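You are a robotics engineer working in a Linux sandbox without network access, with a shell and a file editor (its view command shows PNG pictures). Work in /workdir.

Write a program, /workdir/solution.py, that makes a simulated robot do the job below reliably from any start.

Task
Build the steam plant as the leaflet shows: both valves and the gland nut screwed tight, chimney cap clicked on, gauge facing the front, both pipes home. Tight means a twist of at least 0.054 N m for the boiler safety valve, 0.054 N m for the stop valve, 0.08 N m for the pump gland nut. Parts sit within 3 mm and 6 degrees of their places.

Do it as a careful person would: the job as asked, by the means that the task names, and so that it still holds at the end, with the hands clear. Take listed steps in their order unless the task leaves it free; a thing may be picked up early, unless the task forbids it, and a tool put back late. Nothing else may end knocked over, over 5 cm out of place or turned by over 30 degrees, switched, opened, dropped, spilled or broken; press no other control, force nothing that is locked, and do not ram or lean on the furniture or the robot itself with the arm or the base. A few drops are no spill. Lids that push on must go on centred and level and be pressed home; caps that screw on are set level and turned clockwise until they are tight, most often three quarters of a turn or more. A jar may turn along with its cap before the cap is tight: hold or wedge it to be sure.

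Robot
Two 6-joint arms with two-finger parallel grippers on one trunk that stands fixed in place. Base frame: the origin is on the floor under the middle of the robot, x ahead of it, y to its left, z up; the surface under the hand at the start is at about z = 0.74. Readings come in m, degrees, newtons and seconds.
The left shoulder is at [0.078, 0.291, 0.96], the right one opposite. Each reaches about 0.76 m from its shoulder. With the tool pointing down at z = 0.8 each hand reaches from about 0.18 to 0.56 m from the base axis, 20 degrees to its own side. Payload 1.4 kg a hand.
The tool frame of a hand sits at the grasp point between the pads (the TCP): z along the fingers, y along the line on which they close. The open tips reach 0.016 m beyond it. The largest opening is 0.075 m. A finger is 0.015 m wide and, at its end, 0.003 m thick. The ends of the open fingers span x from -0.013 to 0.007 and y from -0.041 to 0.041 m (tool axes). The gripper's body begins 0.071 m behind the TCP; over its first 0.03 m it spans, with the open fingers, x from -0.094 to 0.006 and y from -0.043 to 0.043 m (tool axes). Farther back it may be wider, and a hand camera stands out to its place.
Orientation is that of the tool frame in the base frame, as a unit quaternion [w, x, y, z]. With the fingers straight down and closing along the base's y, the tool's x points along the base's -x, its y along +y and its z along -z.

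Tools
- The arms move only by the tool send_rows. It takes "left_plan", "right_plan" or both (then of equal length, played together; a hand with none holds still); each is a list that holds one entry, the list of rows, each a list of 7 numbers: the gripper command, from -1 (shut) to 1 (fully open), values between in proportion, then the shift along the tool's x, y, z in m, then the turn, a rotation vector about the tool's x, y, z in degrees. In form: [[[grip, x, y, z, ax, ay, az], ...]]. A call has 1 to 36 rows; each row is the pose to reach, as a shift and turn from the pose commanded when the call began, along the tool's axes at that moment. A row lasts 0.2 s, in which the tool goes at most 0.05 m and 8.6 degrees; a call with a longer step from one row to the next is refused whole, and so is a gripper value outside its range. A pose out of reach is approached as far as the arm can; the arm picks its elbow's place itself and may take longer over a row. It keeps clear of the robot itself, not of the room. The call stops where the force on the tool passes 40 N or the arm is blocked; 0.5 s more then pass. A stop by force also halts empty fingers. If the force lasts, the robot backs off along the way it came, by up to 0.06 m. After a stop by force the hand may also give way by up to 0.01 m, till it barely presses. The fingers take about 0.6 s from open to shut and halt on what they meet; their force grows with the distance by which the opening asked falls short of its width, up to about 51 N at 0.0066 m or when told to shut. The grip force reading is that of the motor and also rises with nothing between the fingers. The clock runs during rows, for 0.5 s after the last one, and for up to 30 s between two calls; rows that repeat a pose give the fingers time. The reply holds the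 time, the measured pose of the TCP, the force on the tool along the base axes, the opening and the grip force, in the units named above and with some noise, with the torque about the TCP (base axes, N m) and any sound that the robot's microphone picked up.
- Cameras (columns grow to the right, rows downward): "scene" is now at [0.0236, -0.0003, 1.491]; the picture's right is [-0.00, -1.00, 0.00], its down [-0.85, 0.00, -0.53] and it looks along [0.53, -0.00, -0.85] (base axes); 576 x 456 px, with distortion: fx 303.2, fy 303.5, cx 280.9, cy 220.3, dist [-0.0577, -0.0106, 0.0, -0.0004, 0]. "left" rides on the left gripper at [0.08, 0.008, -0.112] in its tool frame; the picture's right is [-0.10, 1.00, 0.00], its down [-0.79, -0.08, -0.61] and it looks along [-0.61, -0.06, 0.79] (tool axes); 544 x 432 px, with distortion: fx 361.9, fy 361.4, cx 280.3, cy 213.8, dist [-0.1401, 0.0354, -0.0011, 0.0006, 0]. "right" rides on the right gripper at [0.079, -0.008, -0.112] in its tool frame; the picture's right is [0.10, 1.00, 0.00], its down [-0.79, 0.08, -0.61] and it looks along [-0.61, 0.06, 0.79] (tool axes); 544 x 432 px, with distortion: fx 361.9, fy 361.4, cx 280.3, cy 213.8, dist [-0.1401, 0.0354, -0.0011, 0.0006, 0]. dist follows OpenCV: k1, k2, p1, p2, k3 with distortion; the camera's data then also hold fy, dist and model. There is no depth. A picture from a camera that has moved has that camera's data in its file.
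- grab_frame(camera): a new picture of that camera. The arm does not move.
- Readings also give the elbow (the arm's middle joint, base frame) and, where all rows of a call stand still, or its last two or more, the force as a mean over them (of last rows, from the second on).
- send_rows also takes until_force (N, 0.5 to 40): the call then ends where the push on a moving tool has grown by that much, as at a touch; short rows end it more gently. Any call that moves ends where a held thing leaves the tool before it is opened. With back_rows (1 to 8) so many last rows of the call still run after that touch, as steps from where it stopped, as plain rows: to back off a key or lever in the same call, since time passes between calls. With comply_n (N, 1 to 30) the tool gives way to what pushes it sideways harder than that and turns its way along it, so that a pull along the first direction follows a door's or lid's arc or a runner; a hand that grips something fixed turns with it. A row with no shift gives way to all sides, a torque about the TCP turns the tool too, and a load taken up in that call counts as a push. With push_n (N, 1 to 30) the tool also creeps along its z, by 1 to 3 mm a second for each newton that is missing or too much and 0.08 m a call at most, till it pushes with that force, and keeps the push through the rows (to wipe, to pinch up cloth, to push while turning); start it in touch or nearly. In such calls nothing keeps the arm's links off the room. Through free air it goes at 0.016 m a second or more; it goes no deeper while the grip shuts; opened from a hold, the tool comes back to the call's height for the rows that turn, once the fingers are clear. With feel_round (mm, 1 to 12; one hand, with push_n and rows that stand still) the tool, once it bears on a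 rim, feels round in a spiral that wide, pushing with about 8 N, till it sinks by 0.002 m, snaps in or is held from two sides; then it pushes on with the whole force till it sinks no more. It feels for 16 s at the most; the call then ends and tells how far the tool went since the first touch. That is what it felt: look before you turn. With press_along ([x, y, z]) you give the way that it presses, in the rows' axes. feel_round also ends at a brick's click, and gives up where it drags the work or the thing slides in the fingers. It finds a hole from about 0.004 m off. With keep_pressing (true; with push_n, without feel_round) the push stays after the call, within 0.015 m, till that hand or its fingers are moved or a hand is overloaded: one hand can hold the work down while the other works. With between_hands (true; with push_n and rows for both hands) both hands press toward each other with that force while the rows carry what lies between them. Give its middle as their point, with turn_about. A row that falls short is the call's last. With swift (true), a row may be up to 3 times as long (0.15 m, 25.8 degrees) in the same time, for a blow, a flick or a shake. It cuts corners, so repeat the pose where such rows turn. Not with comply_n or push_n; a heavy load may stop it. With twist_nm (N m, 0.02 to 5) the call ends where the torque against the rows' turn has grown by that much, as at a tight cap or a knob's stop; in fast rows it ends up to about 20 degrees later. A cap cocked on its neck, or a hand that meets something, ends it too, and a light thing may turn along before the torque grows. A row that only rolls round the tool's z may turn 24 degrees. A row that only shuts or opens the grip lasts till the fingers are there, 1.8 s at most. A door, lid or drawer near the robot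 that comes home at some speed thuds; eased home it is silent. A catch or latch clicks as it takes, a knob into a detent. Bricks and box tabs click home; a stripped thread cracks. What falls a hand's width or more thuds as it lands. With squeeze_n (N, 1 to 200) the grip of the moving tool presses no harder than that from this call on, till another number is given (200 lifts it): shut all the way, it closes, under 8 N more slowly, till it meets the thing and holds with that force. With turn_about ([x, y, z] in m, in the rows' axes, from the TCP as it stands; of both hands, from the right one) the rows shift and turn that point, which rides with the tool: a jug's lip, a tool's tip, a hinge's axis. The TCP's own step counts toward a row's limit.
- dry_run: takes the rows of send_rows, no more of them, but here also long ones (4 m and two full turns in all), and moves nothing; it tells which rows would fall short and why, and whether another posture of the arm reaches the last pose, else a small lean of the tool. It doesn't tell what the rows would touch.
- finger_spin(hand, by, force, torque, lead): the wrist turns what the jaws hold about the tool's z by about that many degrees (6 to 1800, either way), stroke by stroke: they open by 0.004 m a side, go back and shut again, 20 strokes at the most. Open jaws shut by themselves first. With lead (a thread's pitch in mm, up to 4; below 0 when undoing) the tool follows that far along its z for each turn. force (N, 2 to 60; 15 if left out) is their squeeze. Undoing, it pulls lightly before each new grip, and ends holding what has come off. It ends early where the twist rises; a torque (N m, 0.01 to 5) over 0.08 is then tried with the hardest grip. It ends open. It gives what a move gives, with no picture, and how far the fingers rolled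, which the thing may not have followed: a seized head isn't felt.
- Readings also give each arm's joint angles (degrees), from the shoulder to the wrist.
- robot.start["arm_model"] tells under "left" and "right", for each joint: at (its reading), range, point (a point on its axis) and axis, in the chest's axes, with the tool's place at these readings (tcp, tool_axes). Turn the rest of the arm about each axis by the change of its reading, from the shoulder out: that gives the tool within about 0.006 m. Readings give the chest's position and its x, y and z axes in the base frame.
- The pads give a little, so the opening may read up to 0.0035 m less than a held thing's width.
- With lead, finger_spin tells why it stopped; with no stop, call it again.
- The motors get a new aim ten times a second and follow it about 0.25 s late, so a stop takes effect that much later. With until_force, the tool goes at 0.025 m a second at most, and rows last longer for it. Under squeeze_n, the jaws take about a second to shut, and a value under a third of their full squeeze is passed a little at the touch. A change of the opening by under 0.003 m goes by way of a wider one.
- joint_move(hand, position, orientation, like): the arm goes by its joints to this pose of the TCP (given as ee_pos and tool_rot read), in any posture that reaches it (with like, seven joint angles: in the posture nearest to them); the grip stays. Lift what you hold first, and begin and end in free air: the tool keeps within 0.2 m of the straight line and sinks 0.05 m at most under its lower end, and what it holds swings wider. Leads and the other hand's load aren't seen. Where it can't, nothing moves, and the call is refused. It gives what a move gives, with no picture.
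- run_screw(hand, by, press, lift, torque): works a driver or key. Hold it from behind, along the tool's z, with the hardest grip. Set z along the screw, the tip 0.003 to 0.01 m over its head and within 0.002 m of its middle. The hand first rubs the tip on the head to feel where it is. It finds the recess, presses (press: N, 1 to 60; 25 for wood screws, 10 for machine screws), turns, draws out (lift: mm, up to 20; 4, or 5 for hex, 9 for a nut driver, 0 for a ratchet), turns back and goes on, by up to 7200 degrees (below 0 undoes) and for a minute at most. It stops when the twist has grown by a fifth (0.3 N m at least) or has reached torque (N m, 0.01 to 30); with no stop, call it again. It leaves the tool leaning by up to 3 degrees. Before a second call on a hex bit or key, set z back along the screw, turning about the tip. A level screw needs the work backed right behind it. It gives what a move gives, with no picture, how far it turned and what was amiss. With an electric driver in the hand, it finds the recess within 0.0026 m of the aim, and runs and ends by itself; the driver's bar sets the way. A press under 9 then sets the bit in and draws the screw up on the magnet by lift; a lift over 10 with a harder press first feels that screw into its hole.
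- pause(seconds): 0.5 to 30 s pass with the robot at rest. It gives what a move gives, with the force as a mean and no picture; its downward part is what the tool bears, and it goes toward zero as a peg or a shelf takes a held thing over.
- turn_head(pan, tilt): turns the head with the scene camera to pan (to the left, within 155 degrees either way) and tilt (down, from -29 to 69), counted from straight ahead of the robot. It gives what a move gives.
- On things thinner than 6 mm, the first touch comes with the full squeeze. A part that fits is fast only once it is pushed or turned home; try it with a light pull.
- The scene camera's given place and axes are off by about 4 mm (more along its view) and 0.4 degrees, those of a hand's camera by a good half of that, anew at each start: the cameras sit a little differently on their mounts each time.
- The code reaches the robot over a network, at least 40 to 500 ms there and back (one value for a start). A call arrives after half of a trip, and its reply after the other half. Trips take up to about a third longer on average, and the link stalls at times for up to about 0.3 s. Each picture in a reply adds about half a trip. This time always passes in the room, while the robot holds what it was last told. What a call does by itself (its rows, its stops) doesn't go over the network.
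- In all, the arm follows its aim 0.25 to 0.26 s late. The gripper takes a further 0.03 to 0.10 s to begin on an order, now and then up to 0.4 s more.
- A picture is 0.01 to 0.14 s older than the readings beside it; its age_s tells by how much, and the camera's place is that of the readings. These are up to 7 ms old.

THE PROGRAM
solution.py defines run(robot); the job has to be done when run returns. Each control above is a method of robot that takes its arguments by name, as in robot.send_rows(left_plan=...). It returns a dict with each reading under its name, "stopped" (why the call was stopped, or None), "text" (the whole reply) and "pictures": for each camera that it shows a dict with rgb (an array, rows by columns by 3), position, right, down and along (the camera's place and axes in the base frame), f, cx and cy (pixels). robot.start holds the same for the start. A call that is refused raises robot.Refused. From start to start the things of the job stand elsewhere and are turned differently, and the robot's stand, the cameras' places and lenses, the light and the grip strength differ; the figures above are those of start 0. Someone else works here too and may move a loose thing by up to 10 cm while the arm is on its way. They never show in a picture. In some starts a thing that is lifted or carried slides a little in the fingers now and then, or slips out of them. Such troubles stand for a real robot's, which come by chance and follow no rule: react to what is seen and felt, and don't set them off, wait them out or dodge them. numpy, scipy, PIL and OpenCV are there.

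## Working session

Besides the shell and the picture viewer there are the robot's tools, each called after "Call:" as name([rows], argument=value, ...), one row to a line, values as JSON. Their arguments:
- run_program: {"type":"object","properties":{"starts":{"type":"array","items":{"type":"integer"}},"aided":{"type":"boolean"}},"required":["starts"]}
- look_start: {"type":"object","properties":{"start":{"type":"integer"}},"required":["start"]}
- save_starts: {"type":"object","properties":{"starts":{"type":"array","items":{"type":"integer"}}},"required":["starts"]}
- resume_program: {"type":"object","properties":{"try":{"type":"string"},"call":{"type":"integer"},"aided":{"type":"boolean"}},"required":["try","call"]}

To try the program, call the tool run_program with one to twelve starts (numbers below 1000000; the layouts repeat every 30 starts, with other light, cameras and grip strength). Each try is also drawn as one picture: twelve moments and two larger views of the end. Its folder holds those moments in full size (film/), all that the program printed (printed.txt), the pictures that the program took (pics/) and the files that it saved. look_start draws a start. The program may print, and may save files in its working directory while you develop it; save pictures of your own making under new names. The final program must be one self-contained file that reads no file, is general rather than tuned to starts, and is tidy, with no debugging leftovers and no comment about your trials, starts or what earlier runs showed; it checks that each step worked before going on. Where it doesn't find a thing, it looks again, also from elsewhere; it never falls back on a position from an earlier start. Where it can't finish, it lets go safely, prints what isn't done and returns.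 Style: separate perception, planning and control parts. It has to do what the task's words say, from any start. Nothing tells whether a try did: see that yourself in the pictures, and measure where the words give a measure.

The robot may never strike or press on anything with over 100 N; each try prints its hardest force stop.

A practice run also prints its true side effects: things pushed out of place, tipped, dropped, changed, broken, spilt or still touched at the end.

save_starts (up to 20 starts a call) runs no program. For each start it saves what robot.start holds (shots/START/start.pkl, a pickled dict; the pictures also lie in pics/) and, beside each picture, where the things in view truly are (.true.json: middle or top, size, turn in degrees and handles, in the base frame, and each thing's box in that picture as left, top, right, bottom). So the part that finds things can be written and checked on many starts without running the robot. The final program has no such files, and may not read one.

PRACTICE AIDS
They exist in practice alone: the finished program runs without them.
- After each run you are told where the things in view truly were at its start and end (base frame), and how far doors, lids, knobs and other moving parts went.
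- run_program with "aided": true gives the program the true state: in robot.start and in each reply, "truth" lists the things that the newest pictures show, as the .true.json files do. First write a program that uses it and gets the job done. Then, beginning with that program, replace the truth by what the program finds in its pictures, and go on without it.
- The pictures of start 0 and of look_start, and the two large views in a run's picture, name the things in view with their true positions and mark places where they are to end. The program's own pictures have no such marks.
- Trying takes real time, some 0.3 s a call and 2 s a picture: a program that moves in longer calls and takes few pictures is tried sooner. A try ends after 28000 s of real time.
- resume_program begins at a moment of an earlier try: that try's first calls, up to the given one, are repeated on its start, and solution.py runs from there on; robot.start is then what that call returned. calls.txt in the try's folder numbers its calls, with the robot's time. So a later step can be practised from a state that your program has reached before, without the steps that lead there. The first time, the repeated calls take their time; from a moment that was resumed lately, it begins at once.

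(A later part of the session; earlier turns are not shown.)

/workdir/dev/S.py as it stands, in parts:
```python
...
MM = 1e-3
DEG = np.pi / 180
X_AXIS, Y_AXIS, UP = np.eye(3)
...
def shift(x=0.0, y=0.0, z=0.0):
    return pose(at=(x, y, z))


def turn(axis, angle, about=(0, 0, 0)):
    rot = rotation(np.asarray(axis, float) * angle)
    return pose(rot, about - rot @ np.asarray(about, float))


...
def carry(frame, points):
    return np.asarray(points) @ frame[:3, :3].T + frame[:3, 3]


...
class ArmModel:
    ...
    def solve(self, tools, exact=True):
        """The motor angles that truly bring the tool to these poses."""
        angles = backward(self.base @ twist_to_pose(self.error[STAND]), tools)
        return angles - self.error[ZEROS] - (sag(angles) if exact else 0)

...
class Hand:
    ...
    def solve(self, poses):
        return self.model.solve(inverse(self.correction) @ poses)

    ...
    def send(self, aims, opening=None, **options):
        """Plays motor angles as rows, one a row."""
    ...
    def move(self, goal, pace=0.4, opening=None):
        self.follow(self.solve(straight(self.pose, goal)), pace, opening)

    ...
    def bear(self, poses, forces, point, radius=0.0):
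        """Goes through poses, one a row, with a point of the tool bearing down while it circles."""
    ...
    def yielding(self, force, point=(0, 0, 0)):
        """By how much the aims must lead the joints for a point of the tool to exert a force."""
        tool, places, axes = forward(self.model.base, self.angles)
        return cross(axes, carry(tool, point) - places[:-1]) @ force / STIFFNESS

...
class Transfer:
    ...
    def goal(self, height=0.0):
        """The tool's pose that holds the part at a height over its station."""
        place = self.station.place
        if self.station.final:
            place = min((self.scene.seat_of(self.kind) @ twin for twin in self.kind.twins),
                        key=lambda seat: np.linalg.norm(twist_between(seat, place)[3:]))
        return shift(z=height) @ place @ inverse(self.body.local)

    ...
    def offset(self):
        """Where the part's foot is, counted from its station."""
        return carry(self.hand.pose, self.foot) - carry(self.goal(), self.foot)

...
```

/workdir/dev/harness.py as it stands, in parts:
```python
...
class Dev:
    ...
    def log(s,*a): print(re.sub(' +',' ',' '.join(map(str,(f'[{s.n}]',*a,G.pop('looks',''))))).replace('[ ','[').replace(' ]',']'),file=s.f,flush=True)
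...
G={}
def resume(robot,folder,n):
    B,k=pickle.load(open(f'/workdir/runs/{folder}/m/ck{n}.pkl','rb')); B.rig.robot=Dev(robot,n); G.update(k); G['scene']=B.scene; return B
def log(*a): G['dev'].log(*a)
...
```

```bash
cd /workdir/runs/015_start9; sed -n '/CHECKP/,$p' log.txt | cut -c1-330
```

```text
[102] CHECKPOINT boiler 
[103] 3 l gap 53.7 F[-2. 0. -5.] off[3.8 -1.8 15.7] rot[-0.4 -0.5 -0.1] 
[104] 2 l gap 53.7 F[0. 0. -4.] off[4.1 -1.2 13.1] rot[-0.3 -0.4 -0.] 
[105] 2 l gap 53.7 F[4. -2. -5.] off[1.6 -0.6 7.5] rot[0. 0.2 -0.1] 
[106] 2 l gap 53.7 F[2. -1. -5.] off[0.4 1. 6.] rot[0.1 0.5 -0.1] 
[107] 2 l gap 53.7 F[0. -0. -5.] off[0.6 0.7 7.6] rot[0.1 0.5 -0.] 
[108] 2 l gap 53.7 F[0. 0. -4.] off[1.7 -0.2 9.4] rot[0. 0.2 -0.1] 
[109] measure boiler q 0.62 in hand [0.4 0. -0.5] [-0.1 0.1 -0.3] base [-0.1 0.1 0.1 -0. 0.1 -0.1] l gap 53.7 F[0. 0. -4.] off[2.1 0. 10.1] rot[0. 0.1 0.2] l[0.7 -0.2 0.4]
[110] TEXT ['the left tool went since the first touch: [-0.0015, 0.0004, 0.0004]'] 
[110] 2 l gap 53.7 F[0. -0. 1.] off[3.5 -0.2 7.6] rot[-0.3 -1. 1.] 
[110] feel took 18.099999999999994 
[111] measure boiler q 0.62 in hand [0. -0. 0.] [0.1 0. 0.] base [-0.1 0.1 0. -0.2 0. -0.2] l gap 53.7 F[0. -0. 1.] off[2.5 -0.3 8.4] rot[-0.3 -1.1 1.] l[-0.8 -0.1 0.9]
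[112] 3 l gap 53.7 F[-2. 1. -1.] off[2.6 -0.2 8.6] rot[-0.3 -1. 1.1] 
[113] 3 l gap 53.7 F[3. -1. -4.] off[2.1 -0.2 16.1] rot[0.3 -0.4 0.6] 
[113] lead [-0.12 -1.28 -1.01 1.41 0.22 -0.64] 
[114] 2 l gap 53.7 F[-1. 1. -4.] off[1. 0.2 18.2] rot[0.4 -0. 0.7] 
[115] 2 l gap 53.7 F[3. -0. -5.] off[1.9 -3. 15.2] rot[0.1 -0.4 -0.2] 
[116] 2 l gap 53.7 F[3. -1. -4.] off[-0.2 -2.3 9.1] rot[0.1 -0.1 -0.1] 
[117] 2 l gap 53.7 F[-2. 0. -4.] off[-0.4 -1.8 9.2] rot[0.2 0. -0.1] 
[118] 2 l gap 53.7 F[-2. 1. -4.] off[0.7 -2.3 10.4] rot[0.1 -0.1 -0.1] 
[119] 2 l gap 53.7 F[-2. 1. -5.] off[0.6 -2.5 10.4] rot[0.1 -0.1 -0.1] 
[120] measure boiler q 0.61 in hand [0. 0. -0.1] [-0.1 -0.1 0.] base [0. 0. 0.1 -0.1 -0.1 0.] l gap 53.7 F[-2. 1. -5.] off[1.6 -2.8 9.8] rot[0.1 -0.4 -0.1] l[0.7 -0.2 -0.7]
[121] TEXT ['the left tool went since the first touch: [-0.003, 0.005, -0.007]', 'stopped in row 2 (left hand): it sank and bears again, or is held from two sides; the commanded pose is now the measured one'] 
[121] 2 l gap 53.7 F[0. -1. 1.] off[0.7 1.9 0.7] rot[-1.1 -0.8 0.5] stopped in row 2 (left hand): it sank and bears again, or is held from two sides; the commanded pose is now the measured one 
[121] feel took 15.299999999999983 
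[122] measure boiler q 0.61 in hand [0. 0. 0.1] [0. 0.2 -0.] base [-0.1 -0.2 -0. -0.2 -0.2 -0.2] l gap 53.7 F[0. -1. 1.] off[-0.4 0.9 1.1] rot[-0.7 -0.6 0.4] l[-1. -1. 0.4]
[123] 3 l gap 53.7 F[1. -1. 0.] off[-0.3 0.8 1.2] rot[-0.7 -0.6 0.3] 
[124] 3 l gap 53.7 F[-4. 2. -5.] off[-0.1 -0.4 19.4] rot[-0.4 -0. -0.4] 
[124] lead [-0.16 -1.18 -0.8 1.03 0.49 -0.1] 
[125] 2 l gap 53.7 F[-2. 1. -6.] off[-0.1 -0.7 20.4] rot[-0.4 -0. -0.4] 
[126] 2 l gap 53.7 F[-1. 0. -4.] off[-0.7 1.1 16.5] rot[-0. -0. -0.2] 
[127] 2 l gap 53.7 F[-3. 2. -4.] off[-1.9 1.2 11.6] rot[-0. 0.1 -0.2] 
[128] 2 l gap 53.7 F[1. -0. -4.] off[-1.8 0.9 10.6] rot[-0.1 -0. -0.2] 
[129] 2 l gap 53.7 F[2. -1. -4.] off[-2.2 2. 8.2] rot[0.1 0. 0.1] 
[130] 2 l gap 53.7 F[0. -0. -4.] off[-2.5 1.8 8.3] rot[0.1 0.1 0.1] 
[131] 2 l gap 53.7 F[1. -1. -4.] off[-2.5 2. 8.5] rot[-0. 0.1 0.2] 
[132] measure boiler q 0.62 in hand [-0.1 0. 0.1] [0.1 0.1 -0.] base [-0.1 -0.2 0.1 -0.1 0.2 0.1] l gap 53.7 F[1. -1. -4.] off[-1.4 2.3 7.5] rot[-0.3 -0.1 0.3] l[0.7 0.5 -0.7]
[133] TEXT ['the left tool went since the first touch: [0.003, -0.0013, -0.0065]', 'stopped in row 2 (left hand): it sank and bears again, or is held from two sides; the commanded pose is now the measured one'] 
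[133] 2 l gap 53.7 F[-0. -0. 0.] off[1.3 0. 0.2] rot[-0.6 0.5 0.5] stopped in row 2 (left hand): it sank and bears again, or is held from two sides; the commanded pose is now the measured one 
[133] feel took 14.699999999999989 
[134] measure boiler q 0.63 in hand [0.1 -0. -0.1] [-0.1 -0.4 0.] base [-0.1 0.4 0.2 -0.1 -0.1 0.] l gap 53.7 F[-0. -0. 0.] off[0.2 0.7 1.] rot[-0.6 0.1 0.5] l[-0.9 0.8 0.9]
[135] 3 l gap 53.7 F[-1. 0. -1.] off[0.4 1. 1.1] rot[-0.6 0.1 0.4] 
[136] 3 l gap 53.7 F[3. 0. -5.] off[-0.1 -0.3 12.1] rot[-0.2 0.1 0.] 
[136] lead [-0.17 -1.61 -1.22 1.83 0.74 0.07] 
[137] 2 l gap 53.7 F[-2. 0. -6.] off[0.6 -0.6 17.3] rot[-0.2 0.1 0.] 
[138] 2 l gap 53.7 F[2. -2. -5.] off[-0.1 0.6 13.4] rot[0. 0.1 -0.3] 
[139] 2 l gap 53.7 F[5. -2. -4.] off[2.7 0.8 13.] rot[-0.1 -0.4 0.] 
[140] 2 l gap 53.7 F[-1. 1. -4.] off[1.5 1.1 10.1] rot[0.1 -0.1 0.] 
[141] measure boiler q 0.63 in hand [0. -0.1 -0.1] [0.1 -0.1 0.1] base [0. 0.1 0. 0.2 0.1 -0.1] l gap 53.7 F[-1. 1. -4.] off[2.4 0.1 9.7] rot[-0.3 0.1 0.] l[0.8 -0.8 -0.5]
[142] TEXT ['the left tool went since the first touch: [0.0006, -0.0015, -0.0001]'] 
[142] 2 l gap 53.7 F[-0. -0. 1.] off[3.8 -2.5 6.8] rot[1. -0.4 0.7] 
[142] feel took 18.099999999999994 
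[143] measure boiler q 0.62 in hand [-0.1 0. 0.] [-0. -0.1 0.] base [0.1 0.1 0.1 0.1 -0.1 -0.] l gap 53.7 F[-0. -0. 1.] off[3.4 -0.2 7.2] rot[1.3 -0.4 0.7] l[-0.5 2.1 0.4]
[144] 3 l gap 53.7 F[1. 0. -0.] off[3.4 -0.1 7.3] rot[1.3 -0.4 0.7] 
[145] 3 l gap 53.7 F[2. -0. -3.] off[1.3 -3.8 10.5] rot[-0.1 -0.2 0.1] 
[145] lead [0.29 -2.24 -0.87 2.39 0.82 -0.31] 
[146] 2 l gap 53.7 F[-6. 2. -6.] off[0.5 -3. 18.1] rot[-0.5 -0.4 -0.1] 
[147] 2 l gap 53.7 F[5. -2. -5.] off[-2.1 -1.3 13.6] rot[-0.3 -0.1 0.1] 
[148] 2 l gap 53.7 F[2. -0. -4.] off[-2.6 -1.7 11.1] rot[-0.1 -0.1 -0.1] 
[149] 2 l gap 53.7 F[1. -0. -4.] off[-4. -0.2 8.5] rot[-0. 0.1 0.] 
[150] 2 l gap 53.7 F[1. -1. -5.] off[-3.9 0.2 8.6] rot[-0. 0.1 0.1] 
[151] 2 l gap 53.7 F[-2. -0. -5.] off[-3.7 0.6 10.1] rot[-0. 0.2 0.1] 
[152] 2 l gap 53.7 F[1. -1. -4.] off[-2.3 -0.3 10.8] rot[-0. -0.1 -0.2] 
[153] measure boiler q 0.63 in hand [-0. 0.1 0.1] [-0. 0.1 -0.1] base [0. -0. -0.1 0.1 0. 0.1] l gap 53.7 F[1. -1. -4.] off[-1.8 -2.7 10.] rot[-0.2 -0.1 -0.4] l[0.2 -2.2 -0.7]
[154] TEXT ['the left tool went since the first touch: [0.0004, -0.0012, 0.0018]'] 
[154] 2 l gap 53.7 F[1. -1. 1.] off[1.4 -6. 8.9] rot[0.2 -3.2 -0.6] 
[154] feel took 18.399999999999977 
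[155] measure boiler q 0.61 in hand [-0. -0. -0.1] [0. -0.2 0.2] base [0.1 -0. -0. 0. -0.1 0.] l gap 53.7 F[1. -1. 1.] off[2.3 -4. 9.4] rot[0.3 -3.4 -0.7] l[0.8 1.9 0.4]
[156] 3 l gap 53.7 F[3. -0. 0.] off[1.2 -4.1 9.5] rot[0.2 -3.4 -0.5] 
[157] 3 l gap 53.7 F[-0. 0. -5.] off[-10.7 1.6 19.2] rot[0.8 1.7 0.5] 
[157] lead [0.48 -0.96 -1.97 0.78 1.18 -0.82] 
[158] 2 l gap 53.7 F[-3. -0. -5.] off[-9.5 2.3 19.4] rot[0.8 1.8 0.5] 
```

```bash
cd /workdir; cat > solution.py <<'E'
import sys; sys.path.insert(0,'/workdir/dev')
from harness import *
@guarded
def run(robot):
    B=resume(robot,'015_start9',102); D=B.rig.robot; sc=B.scene; T=G['T']; h=T.hand; e=T.entry
    rng=np.random.default_rng(1)
    def stir(centre,F,r,yaw,n=20):
        z=min(T.offset[2],e); i=np.arange(n); fade=np.minimum(i[::-1]/3,1); foot=carry(T.goal(z),T.foot)
        P=np.array([shift(*(centre+r*f*np.array([np.cos(a),np.sin(a),0])))@turn(UP,yaw*f*np.sin(b),foot)@T.goal(z) for a,b,f in zip(i*2*np.pi/9,i*2*np.pi/4,fade)])
        h.send(h.solve(P)+h.lead+np.outer(np.minimum(i/8,1)*F,h.yielding(-UP,T.foot)))
    res={}
    for trial in range(15):
        mode=trial%3; a=rng.uniform(0,6.28); c=shift(2.5*MM*np.cos(a),2.5*MM*np.sin(a))
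        h.move(T.goal(e+12*MM)); h.move(c@T.goal(e+7*MM)); h.move(c@T.goal(e+3*MM)); lead=h.lead.copy()
        h.bear(np.array([c@T.goal(e-1.5*MM)]*3),np.ones(3),T.foot); centre=np.zeros(3)
        for k in range(5):
            if T.offset[2]<e-3*MM: break
            log('mode',mode); stir(centre,*[(2.5,1.5*MM,3*DEG),(2.5,5*MM,3*DEG),(1.5,3*MM,1.5*DEG)][mode])
            centre=np.clip(centre-0.7*T.offset*[1,1,0],-4*MM,4*MM)
        else: k=5 if T.offset[2]<e-3*MM else 9
        res.setdefault(mode,[]).append(k); log('RESULT',mode,k)
    print(res)
E
```

```text
(no output)
```

Call:
resume_program(try="015_start9", call=102)

```text
start 9: the program ran to its end; ended at 336 s after 82 calls; force stops 0; side effects: sp boiler is still touched; picture: runs/016_start9/film.png
truly, at the start (base frame, m): gas burner middle [0.373, -0.049, 0.758], turned -176.0 degrees; firebox middle [0.291, 0.359, 0.775], turned -121.0 degrees; upright boiler middle [0.482, 0.337, 0.799], turned 88.0 degrees; tall chimney middle [0.54, 0.27, 0.786], turned -95.0 degrees; small boiler gauge middle [0.335, 0.135, 0.779], turned -90.0 degrees; feed pump middle [0.379, -0.414, 0.776], turned -129.0 degrees; pump ram middle [0.291, -0.006, 0.755], turned -52.0 degrees; copper feed tank middle [0.419, -0.211, 0.78], turned 3.0 degrees; water strainer middle [0.408, -0.339, 0.762], turned 23.0 degrees; feed tank lid middle [0.266, -0.226, 0.758], turned 49.0 degrees; wide copper pipe middle [0.335, 0.055, 0.782], turned -90.0 degrees; narrow copper pipe middle [0.335, -0.04, 0.776], turned -90.0 degrees; boiler safety valve middle [0.405, 0.27, 0.767], turned -90.0 degrees; stop valve middle [0.482, 0.251, 0.763], turned 37.0 degrees; copper chimney cap middle [0.335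, 0.2, 0.757], turned -90.0 degrees; pump gland nut middle [0.346, -0.121, 0.757], turned 129.0 degrees
truly, at the end (base frame, m): gas burner middle [0.47, 0.165, 0.766], turned -177.0 degrees; firebox middle [0.47, 0.165, 0.783], turned -90.0 degrees; upright boiler middle [0.47, 0.155, 0.857], turned -90.0 degrees; tall chimney middle [0.54, 0.27, 0.786], turned -95.0 degrees; small boiler gauge middle [0.335, 0.135, 0.779], turned -90.0 degrees; pump ram middle [0.29, -0.005, 0.754], turned -54.0 degrees; feed tank lid middle [0.265, -0.226, 0.758], turned 49.0 degrees; wide copper pipe middle [0.335, 0.055, 0.782], turned -90.0 degrees; narrow copper pipe middle [0.335, -0.04, 0.776], turned -90.0 degrees; boiler safety valve middle [0.405, 0.27, 0.767], turned -90.0 degrees; stop valve middle [0.482, 0.251, 0.763], turned 37.0 degrees; copper chimney cap middle [0.335, 0.2, 0.757], turned -90.0 degrees; plant bedplate middle [0.47, 0.07, 0.756], turned -90.0 degrees; steam plant board middle [0.435, 0.07, 0.757], turned -90.0 degrees; leaflet middle [0.747, 0.111, 0.873], turned -92.0 degrees
{0: [2, 1, 1, 1, 1], 1: [2, 1, 1, 1, 2], 2: [2, 2, 2, 1, 2]}
calls 184 pics 0 sim 336s real 179s waiting 179s cpu 1s
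```

```bash
cd /workdir/runs/016_start9; grep -E "\] (20|RES)" log.txt | cut -c1-130 | sed 's/l gap 5[0-9.]*//'
```

```text
[107] 20  F[-2. 1. -3.] off[0.9 -1.5 5.1] rot[-0. -0. 0.1] 
[108] 20  F[1. -1. -4.] off[-0. 1.1 -0.4] rot[0.2 0.2 0.3] 
[108] RESULT 0 2 
[113] 20  F[1. -2. -1.] off[0.5 -3.3 5.3] rot[-0.3 -0. 0.] 
[114] 20  F[3. -2. -3.] off[0.3 1.6 -1.3] rot[0.2 0.3 0.] 
[114] RESULT 1 2 
[119] 20  F[3. -2. -3.] off[1.7 -1.2 5.4] rot[-0.3 -0.2 0.] 
[120] 20  F[1. -2. -4.] off[-0.3 0.9 2.8] rot[0.1 -0.1 0.1] 
[120] RESULT 2 2 
[125] 20  F[2. -1. -4.] off[-0.1 0.8 -1.] rot[0.2 0.4 0.3] 
[125] RESULT 0 1 
[130] 20  F[2. -0. -4.] off[-0.1 0.9 -0.8] rot[0.4 0.6 0.1] 
[130] RESULT 1 1 
[135] 20  F[3. -1. -2.] off[0.9 -1.1 5.4] rot[-0.1 -0.1 0.1] 
[136] 20  F[-1. 1. -5.] off[-0.5 1.1 3.4] rot[0.3 0.3 0.1] 
[136] RESULT 2 2 
[141] 20  F[1. 0. -4.] off[-0.7 1. 0.5] rot[0.3 0.5 0.] 
[141] RESULT 0 1 
[146] 20  F[2. 0. -4.] off[-0.7 0.3 1.3] rot[0.4 0.5 0.1] 
[146] RESULT 1 1 
[151] 20  F[-1. -1. -4.] off[0.7 -1.9 5.3] rot[-0.3 0.1 0.1] 
[152] 20  F[1. 0. -5.] off[-0.8 1. 2.7] rot[0. 0.4 0.2] 
[152] RESULT 2 2 
[157] 20  F[1. -1. -5.] off[-0.1 0.4 0.2] rot[0.3 0.5 0.2] 
[157] RESULT 0 1 
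[162] 20  F[6. -3. -3.] off[-0.2 1.3 -0.9] rot[0.4 0.4 0.2] 
[162] RESULT 1 1 
[167] 20  F[2. -0. -4.] off[-1.1 0.3 -0.1] rot[0.1 0.3 0.1] 
[167] RESULT 2 1 
[172] 20  F[-0. -0. -4.] off[-0.4 0.1 2.7] rot[0.3 0.3 -0.] 
[172] RESULT 0 1 
[177] 20  F[-2. 1. -3.] off[0.8 -4.3 5.] rot[-0.3 -0.1 -0.1] 
[178] 20  F[5. -1. -4.] off[-0.3 1.8 -1.2] rot[-0. 0.3 0.1] 
[178] RESULT 1 2 
[183] 20  F[1. -0. -4.] off[0.7 -2.3 5.1] rot[-0.3 -0. 0.3] 
[184] 20  F[5. -2. -5.] off[-0.3 0.4 3.8] rot[0. 0.2 0.] 
[184] RESULT 2 2 
```

```bash
cd /workdir; wc -l src/*.py dev/*.py; cat solution.py
```

```text
   121 src/00_geometry.py
   184 src/10_shape.py
   194 src/12_parts.py
    33 src/14_hand_shape.py
   125 src/16_kinds.py
   291 src/20_fit.py
    73 src/24_colour.py
   181 src/26_scene.py
   200 src/28_search.py
   153 src/30_arm.py
   136 src/32_space.py
   218 src/34_route.py
    61 src/36_sight.py
   195 src/40_hand.py
   121 src/42_pilot.py
   128 src/44_skills.py
    23 src/50_job.py
  2450 dev/S.py
     6 dev/build.py
    34 dev/calib.py
    22 dev/calib2.py
    20 dev/calib3.py
    19 dev/calib4.py
    13 dev/cover.py
    19 dev/crops.py
    20 dev/det.py
    73 dev/dl.py
    13 dev/ed.py
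     9 dev/fing.py
     6 dev/fing2.py
    21 dev/fing3.py
    81 dev/harness.py
    35 dev/kin.py
    26 dev/label.py
    17 dev/lying.py
     5 dev/mkscenes.py
     7 dev/plot.py
    14 dev/rec.py
    48 dev/reg.py
    26 dev/replay.py
    14 dev/routes.py
    14 dev/show.py
    12 dev/tab.py
    71 dev/tune.py
    25 dev/viz.py
    25 dev/why.py
  5582 total
import sys; sys.path.insert(0,'/workdir/dev')
from harness import *
@guarded
def run(robot):
    B=resume(robot,'015_start9',102); D=B.rig.robot; sc=B.scene; T=G['T']; h=T.hand; e=T.entry
    rng=np.random.default_rng(1)
    def stir(centre,F,r,yaw,n=20):
        z=min(T.offset[2],e); i=np.arange(n); fade=np.minimum(i[::-1]/3,1); foot=carry(T.goal(z),T.foot)
        P=np.array([shift(*(centre+r*f*np.array([np.cos(a),np.sin(a),0])))@turn(UP,yaw*f*np.sin(b),foot)@T.goal(z) for a,b,f in zip(i*2*np.pi/9,i*2*np.pi/4,fade)])
        h.send(h.solve(P)+h.lead+np.outer(np.minimum(i/8,1)*F,h.yielding(-UP,T.foot)))
    res={}
    for trial in range(15):
        mode=trial%3; a=rng.uniform(0,6.28); c=shift(2.5*MM*np.cos(a),2.5*MM*np.sin(a))
        h.move(T.goal(e+12*MM)); h.move(c@T.goal(e+7*MM)); h.move(c@T.goal(e+3*MM)); lead=h.lead.copy()
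        h.bear(np.array([c@T.goal(e-1.5*MM)]*3),np.ones(3),T.foot); centre=np.zeros(3)
        for k in range(5):
            if T.offset[2]<e-3*MM: break
            log('mode',mode); stir(centre,*[(2.5,1.5*MM,3*DEG),(2.5,5*MM,3*DEG),(1.5,3*MM,1.5*DEG)][mode])
            centre=np.clip(centre-0.7*T.offset*[1,1,0],-4*MM,4*MM)
        else: k=5 if T.offset[2]<e-3*MM else 9
        res.setdefault(mode,[]).append(k); log('RESULT',mode,k)
    print(res)
```

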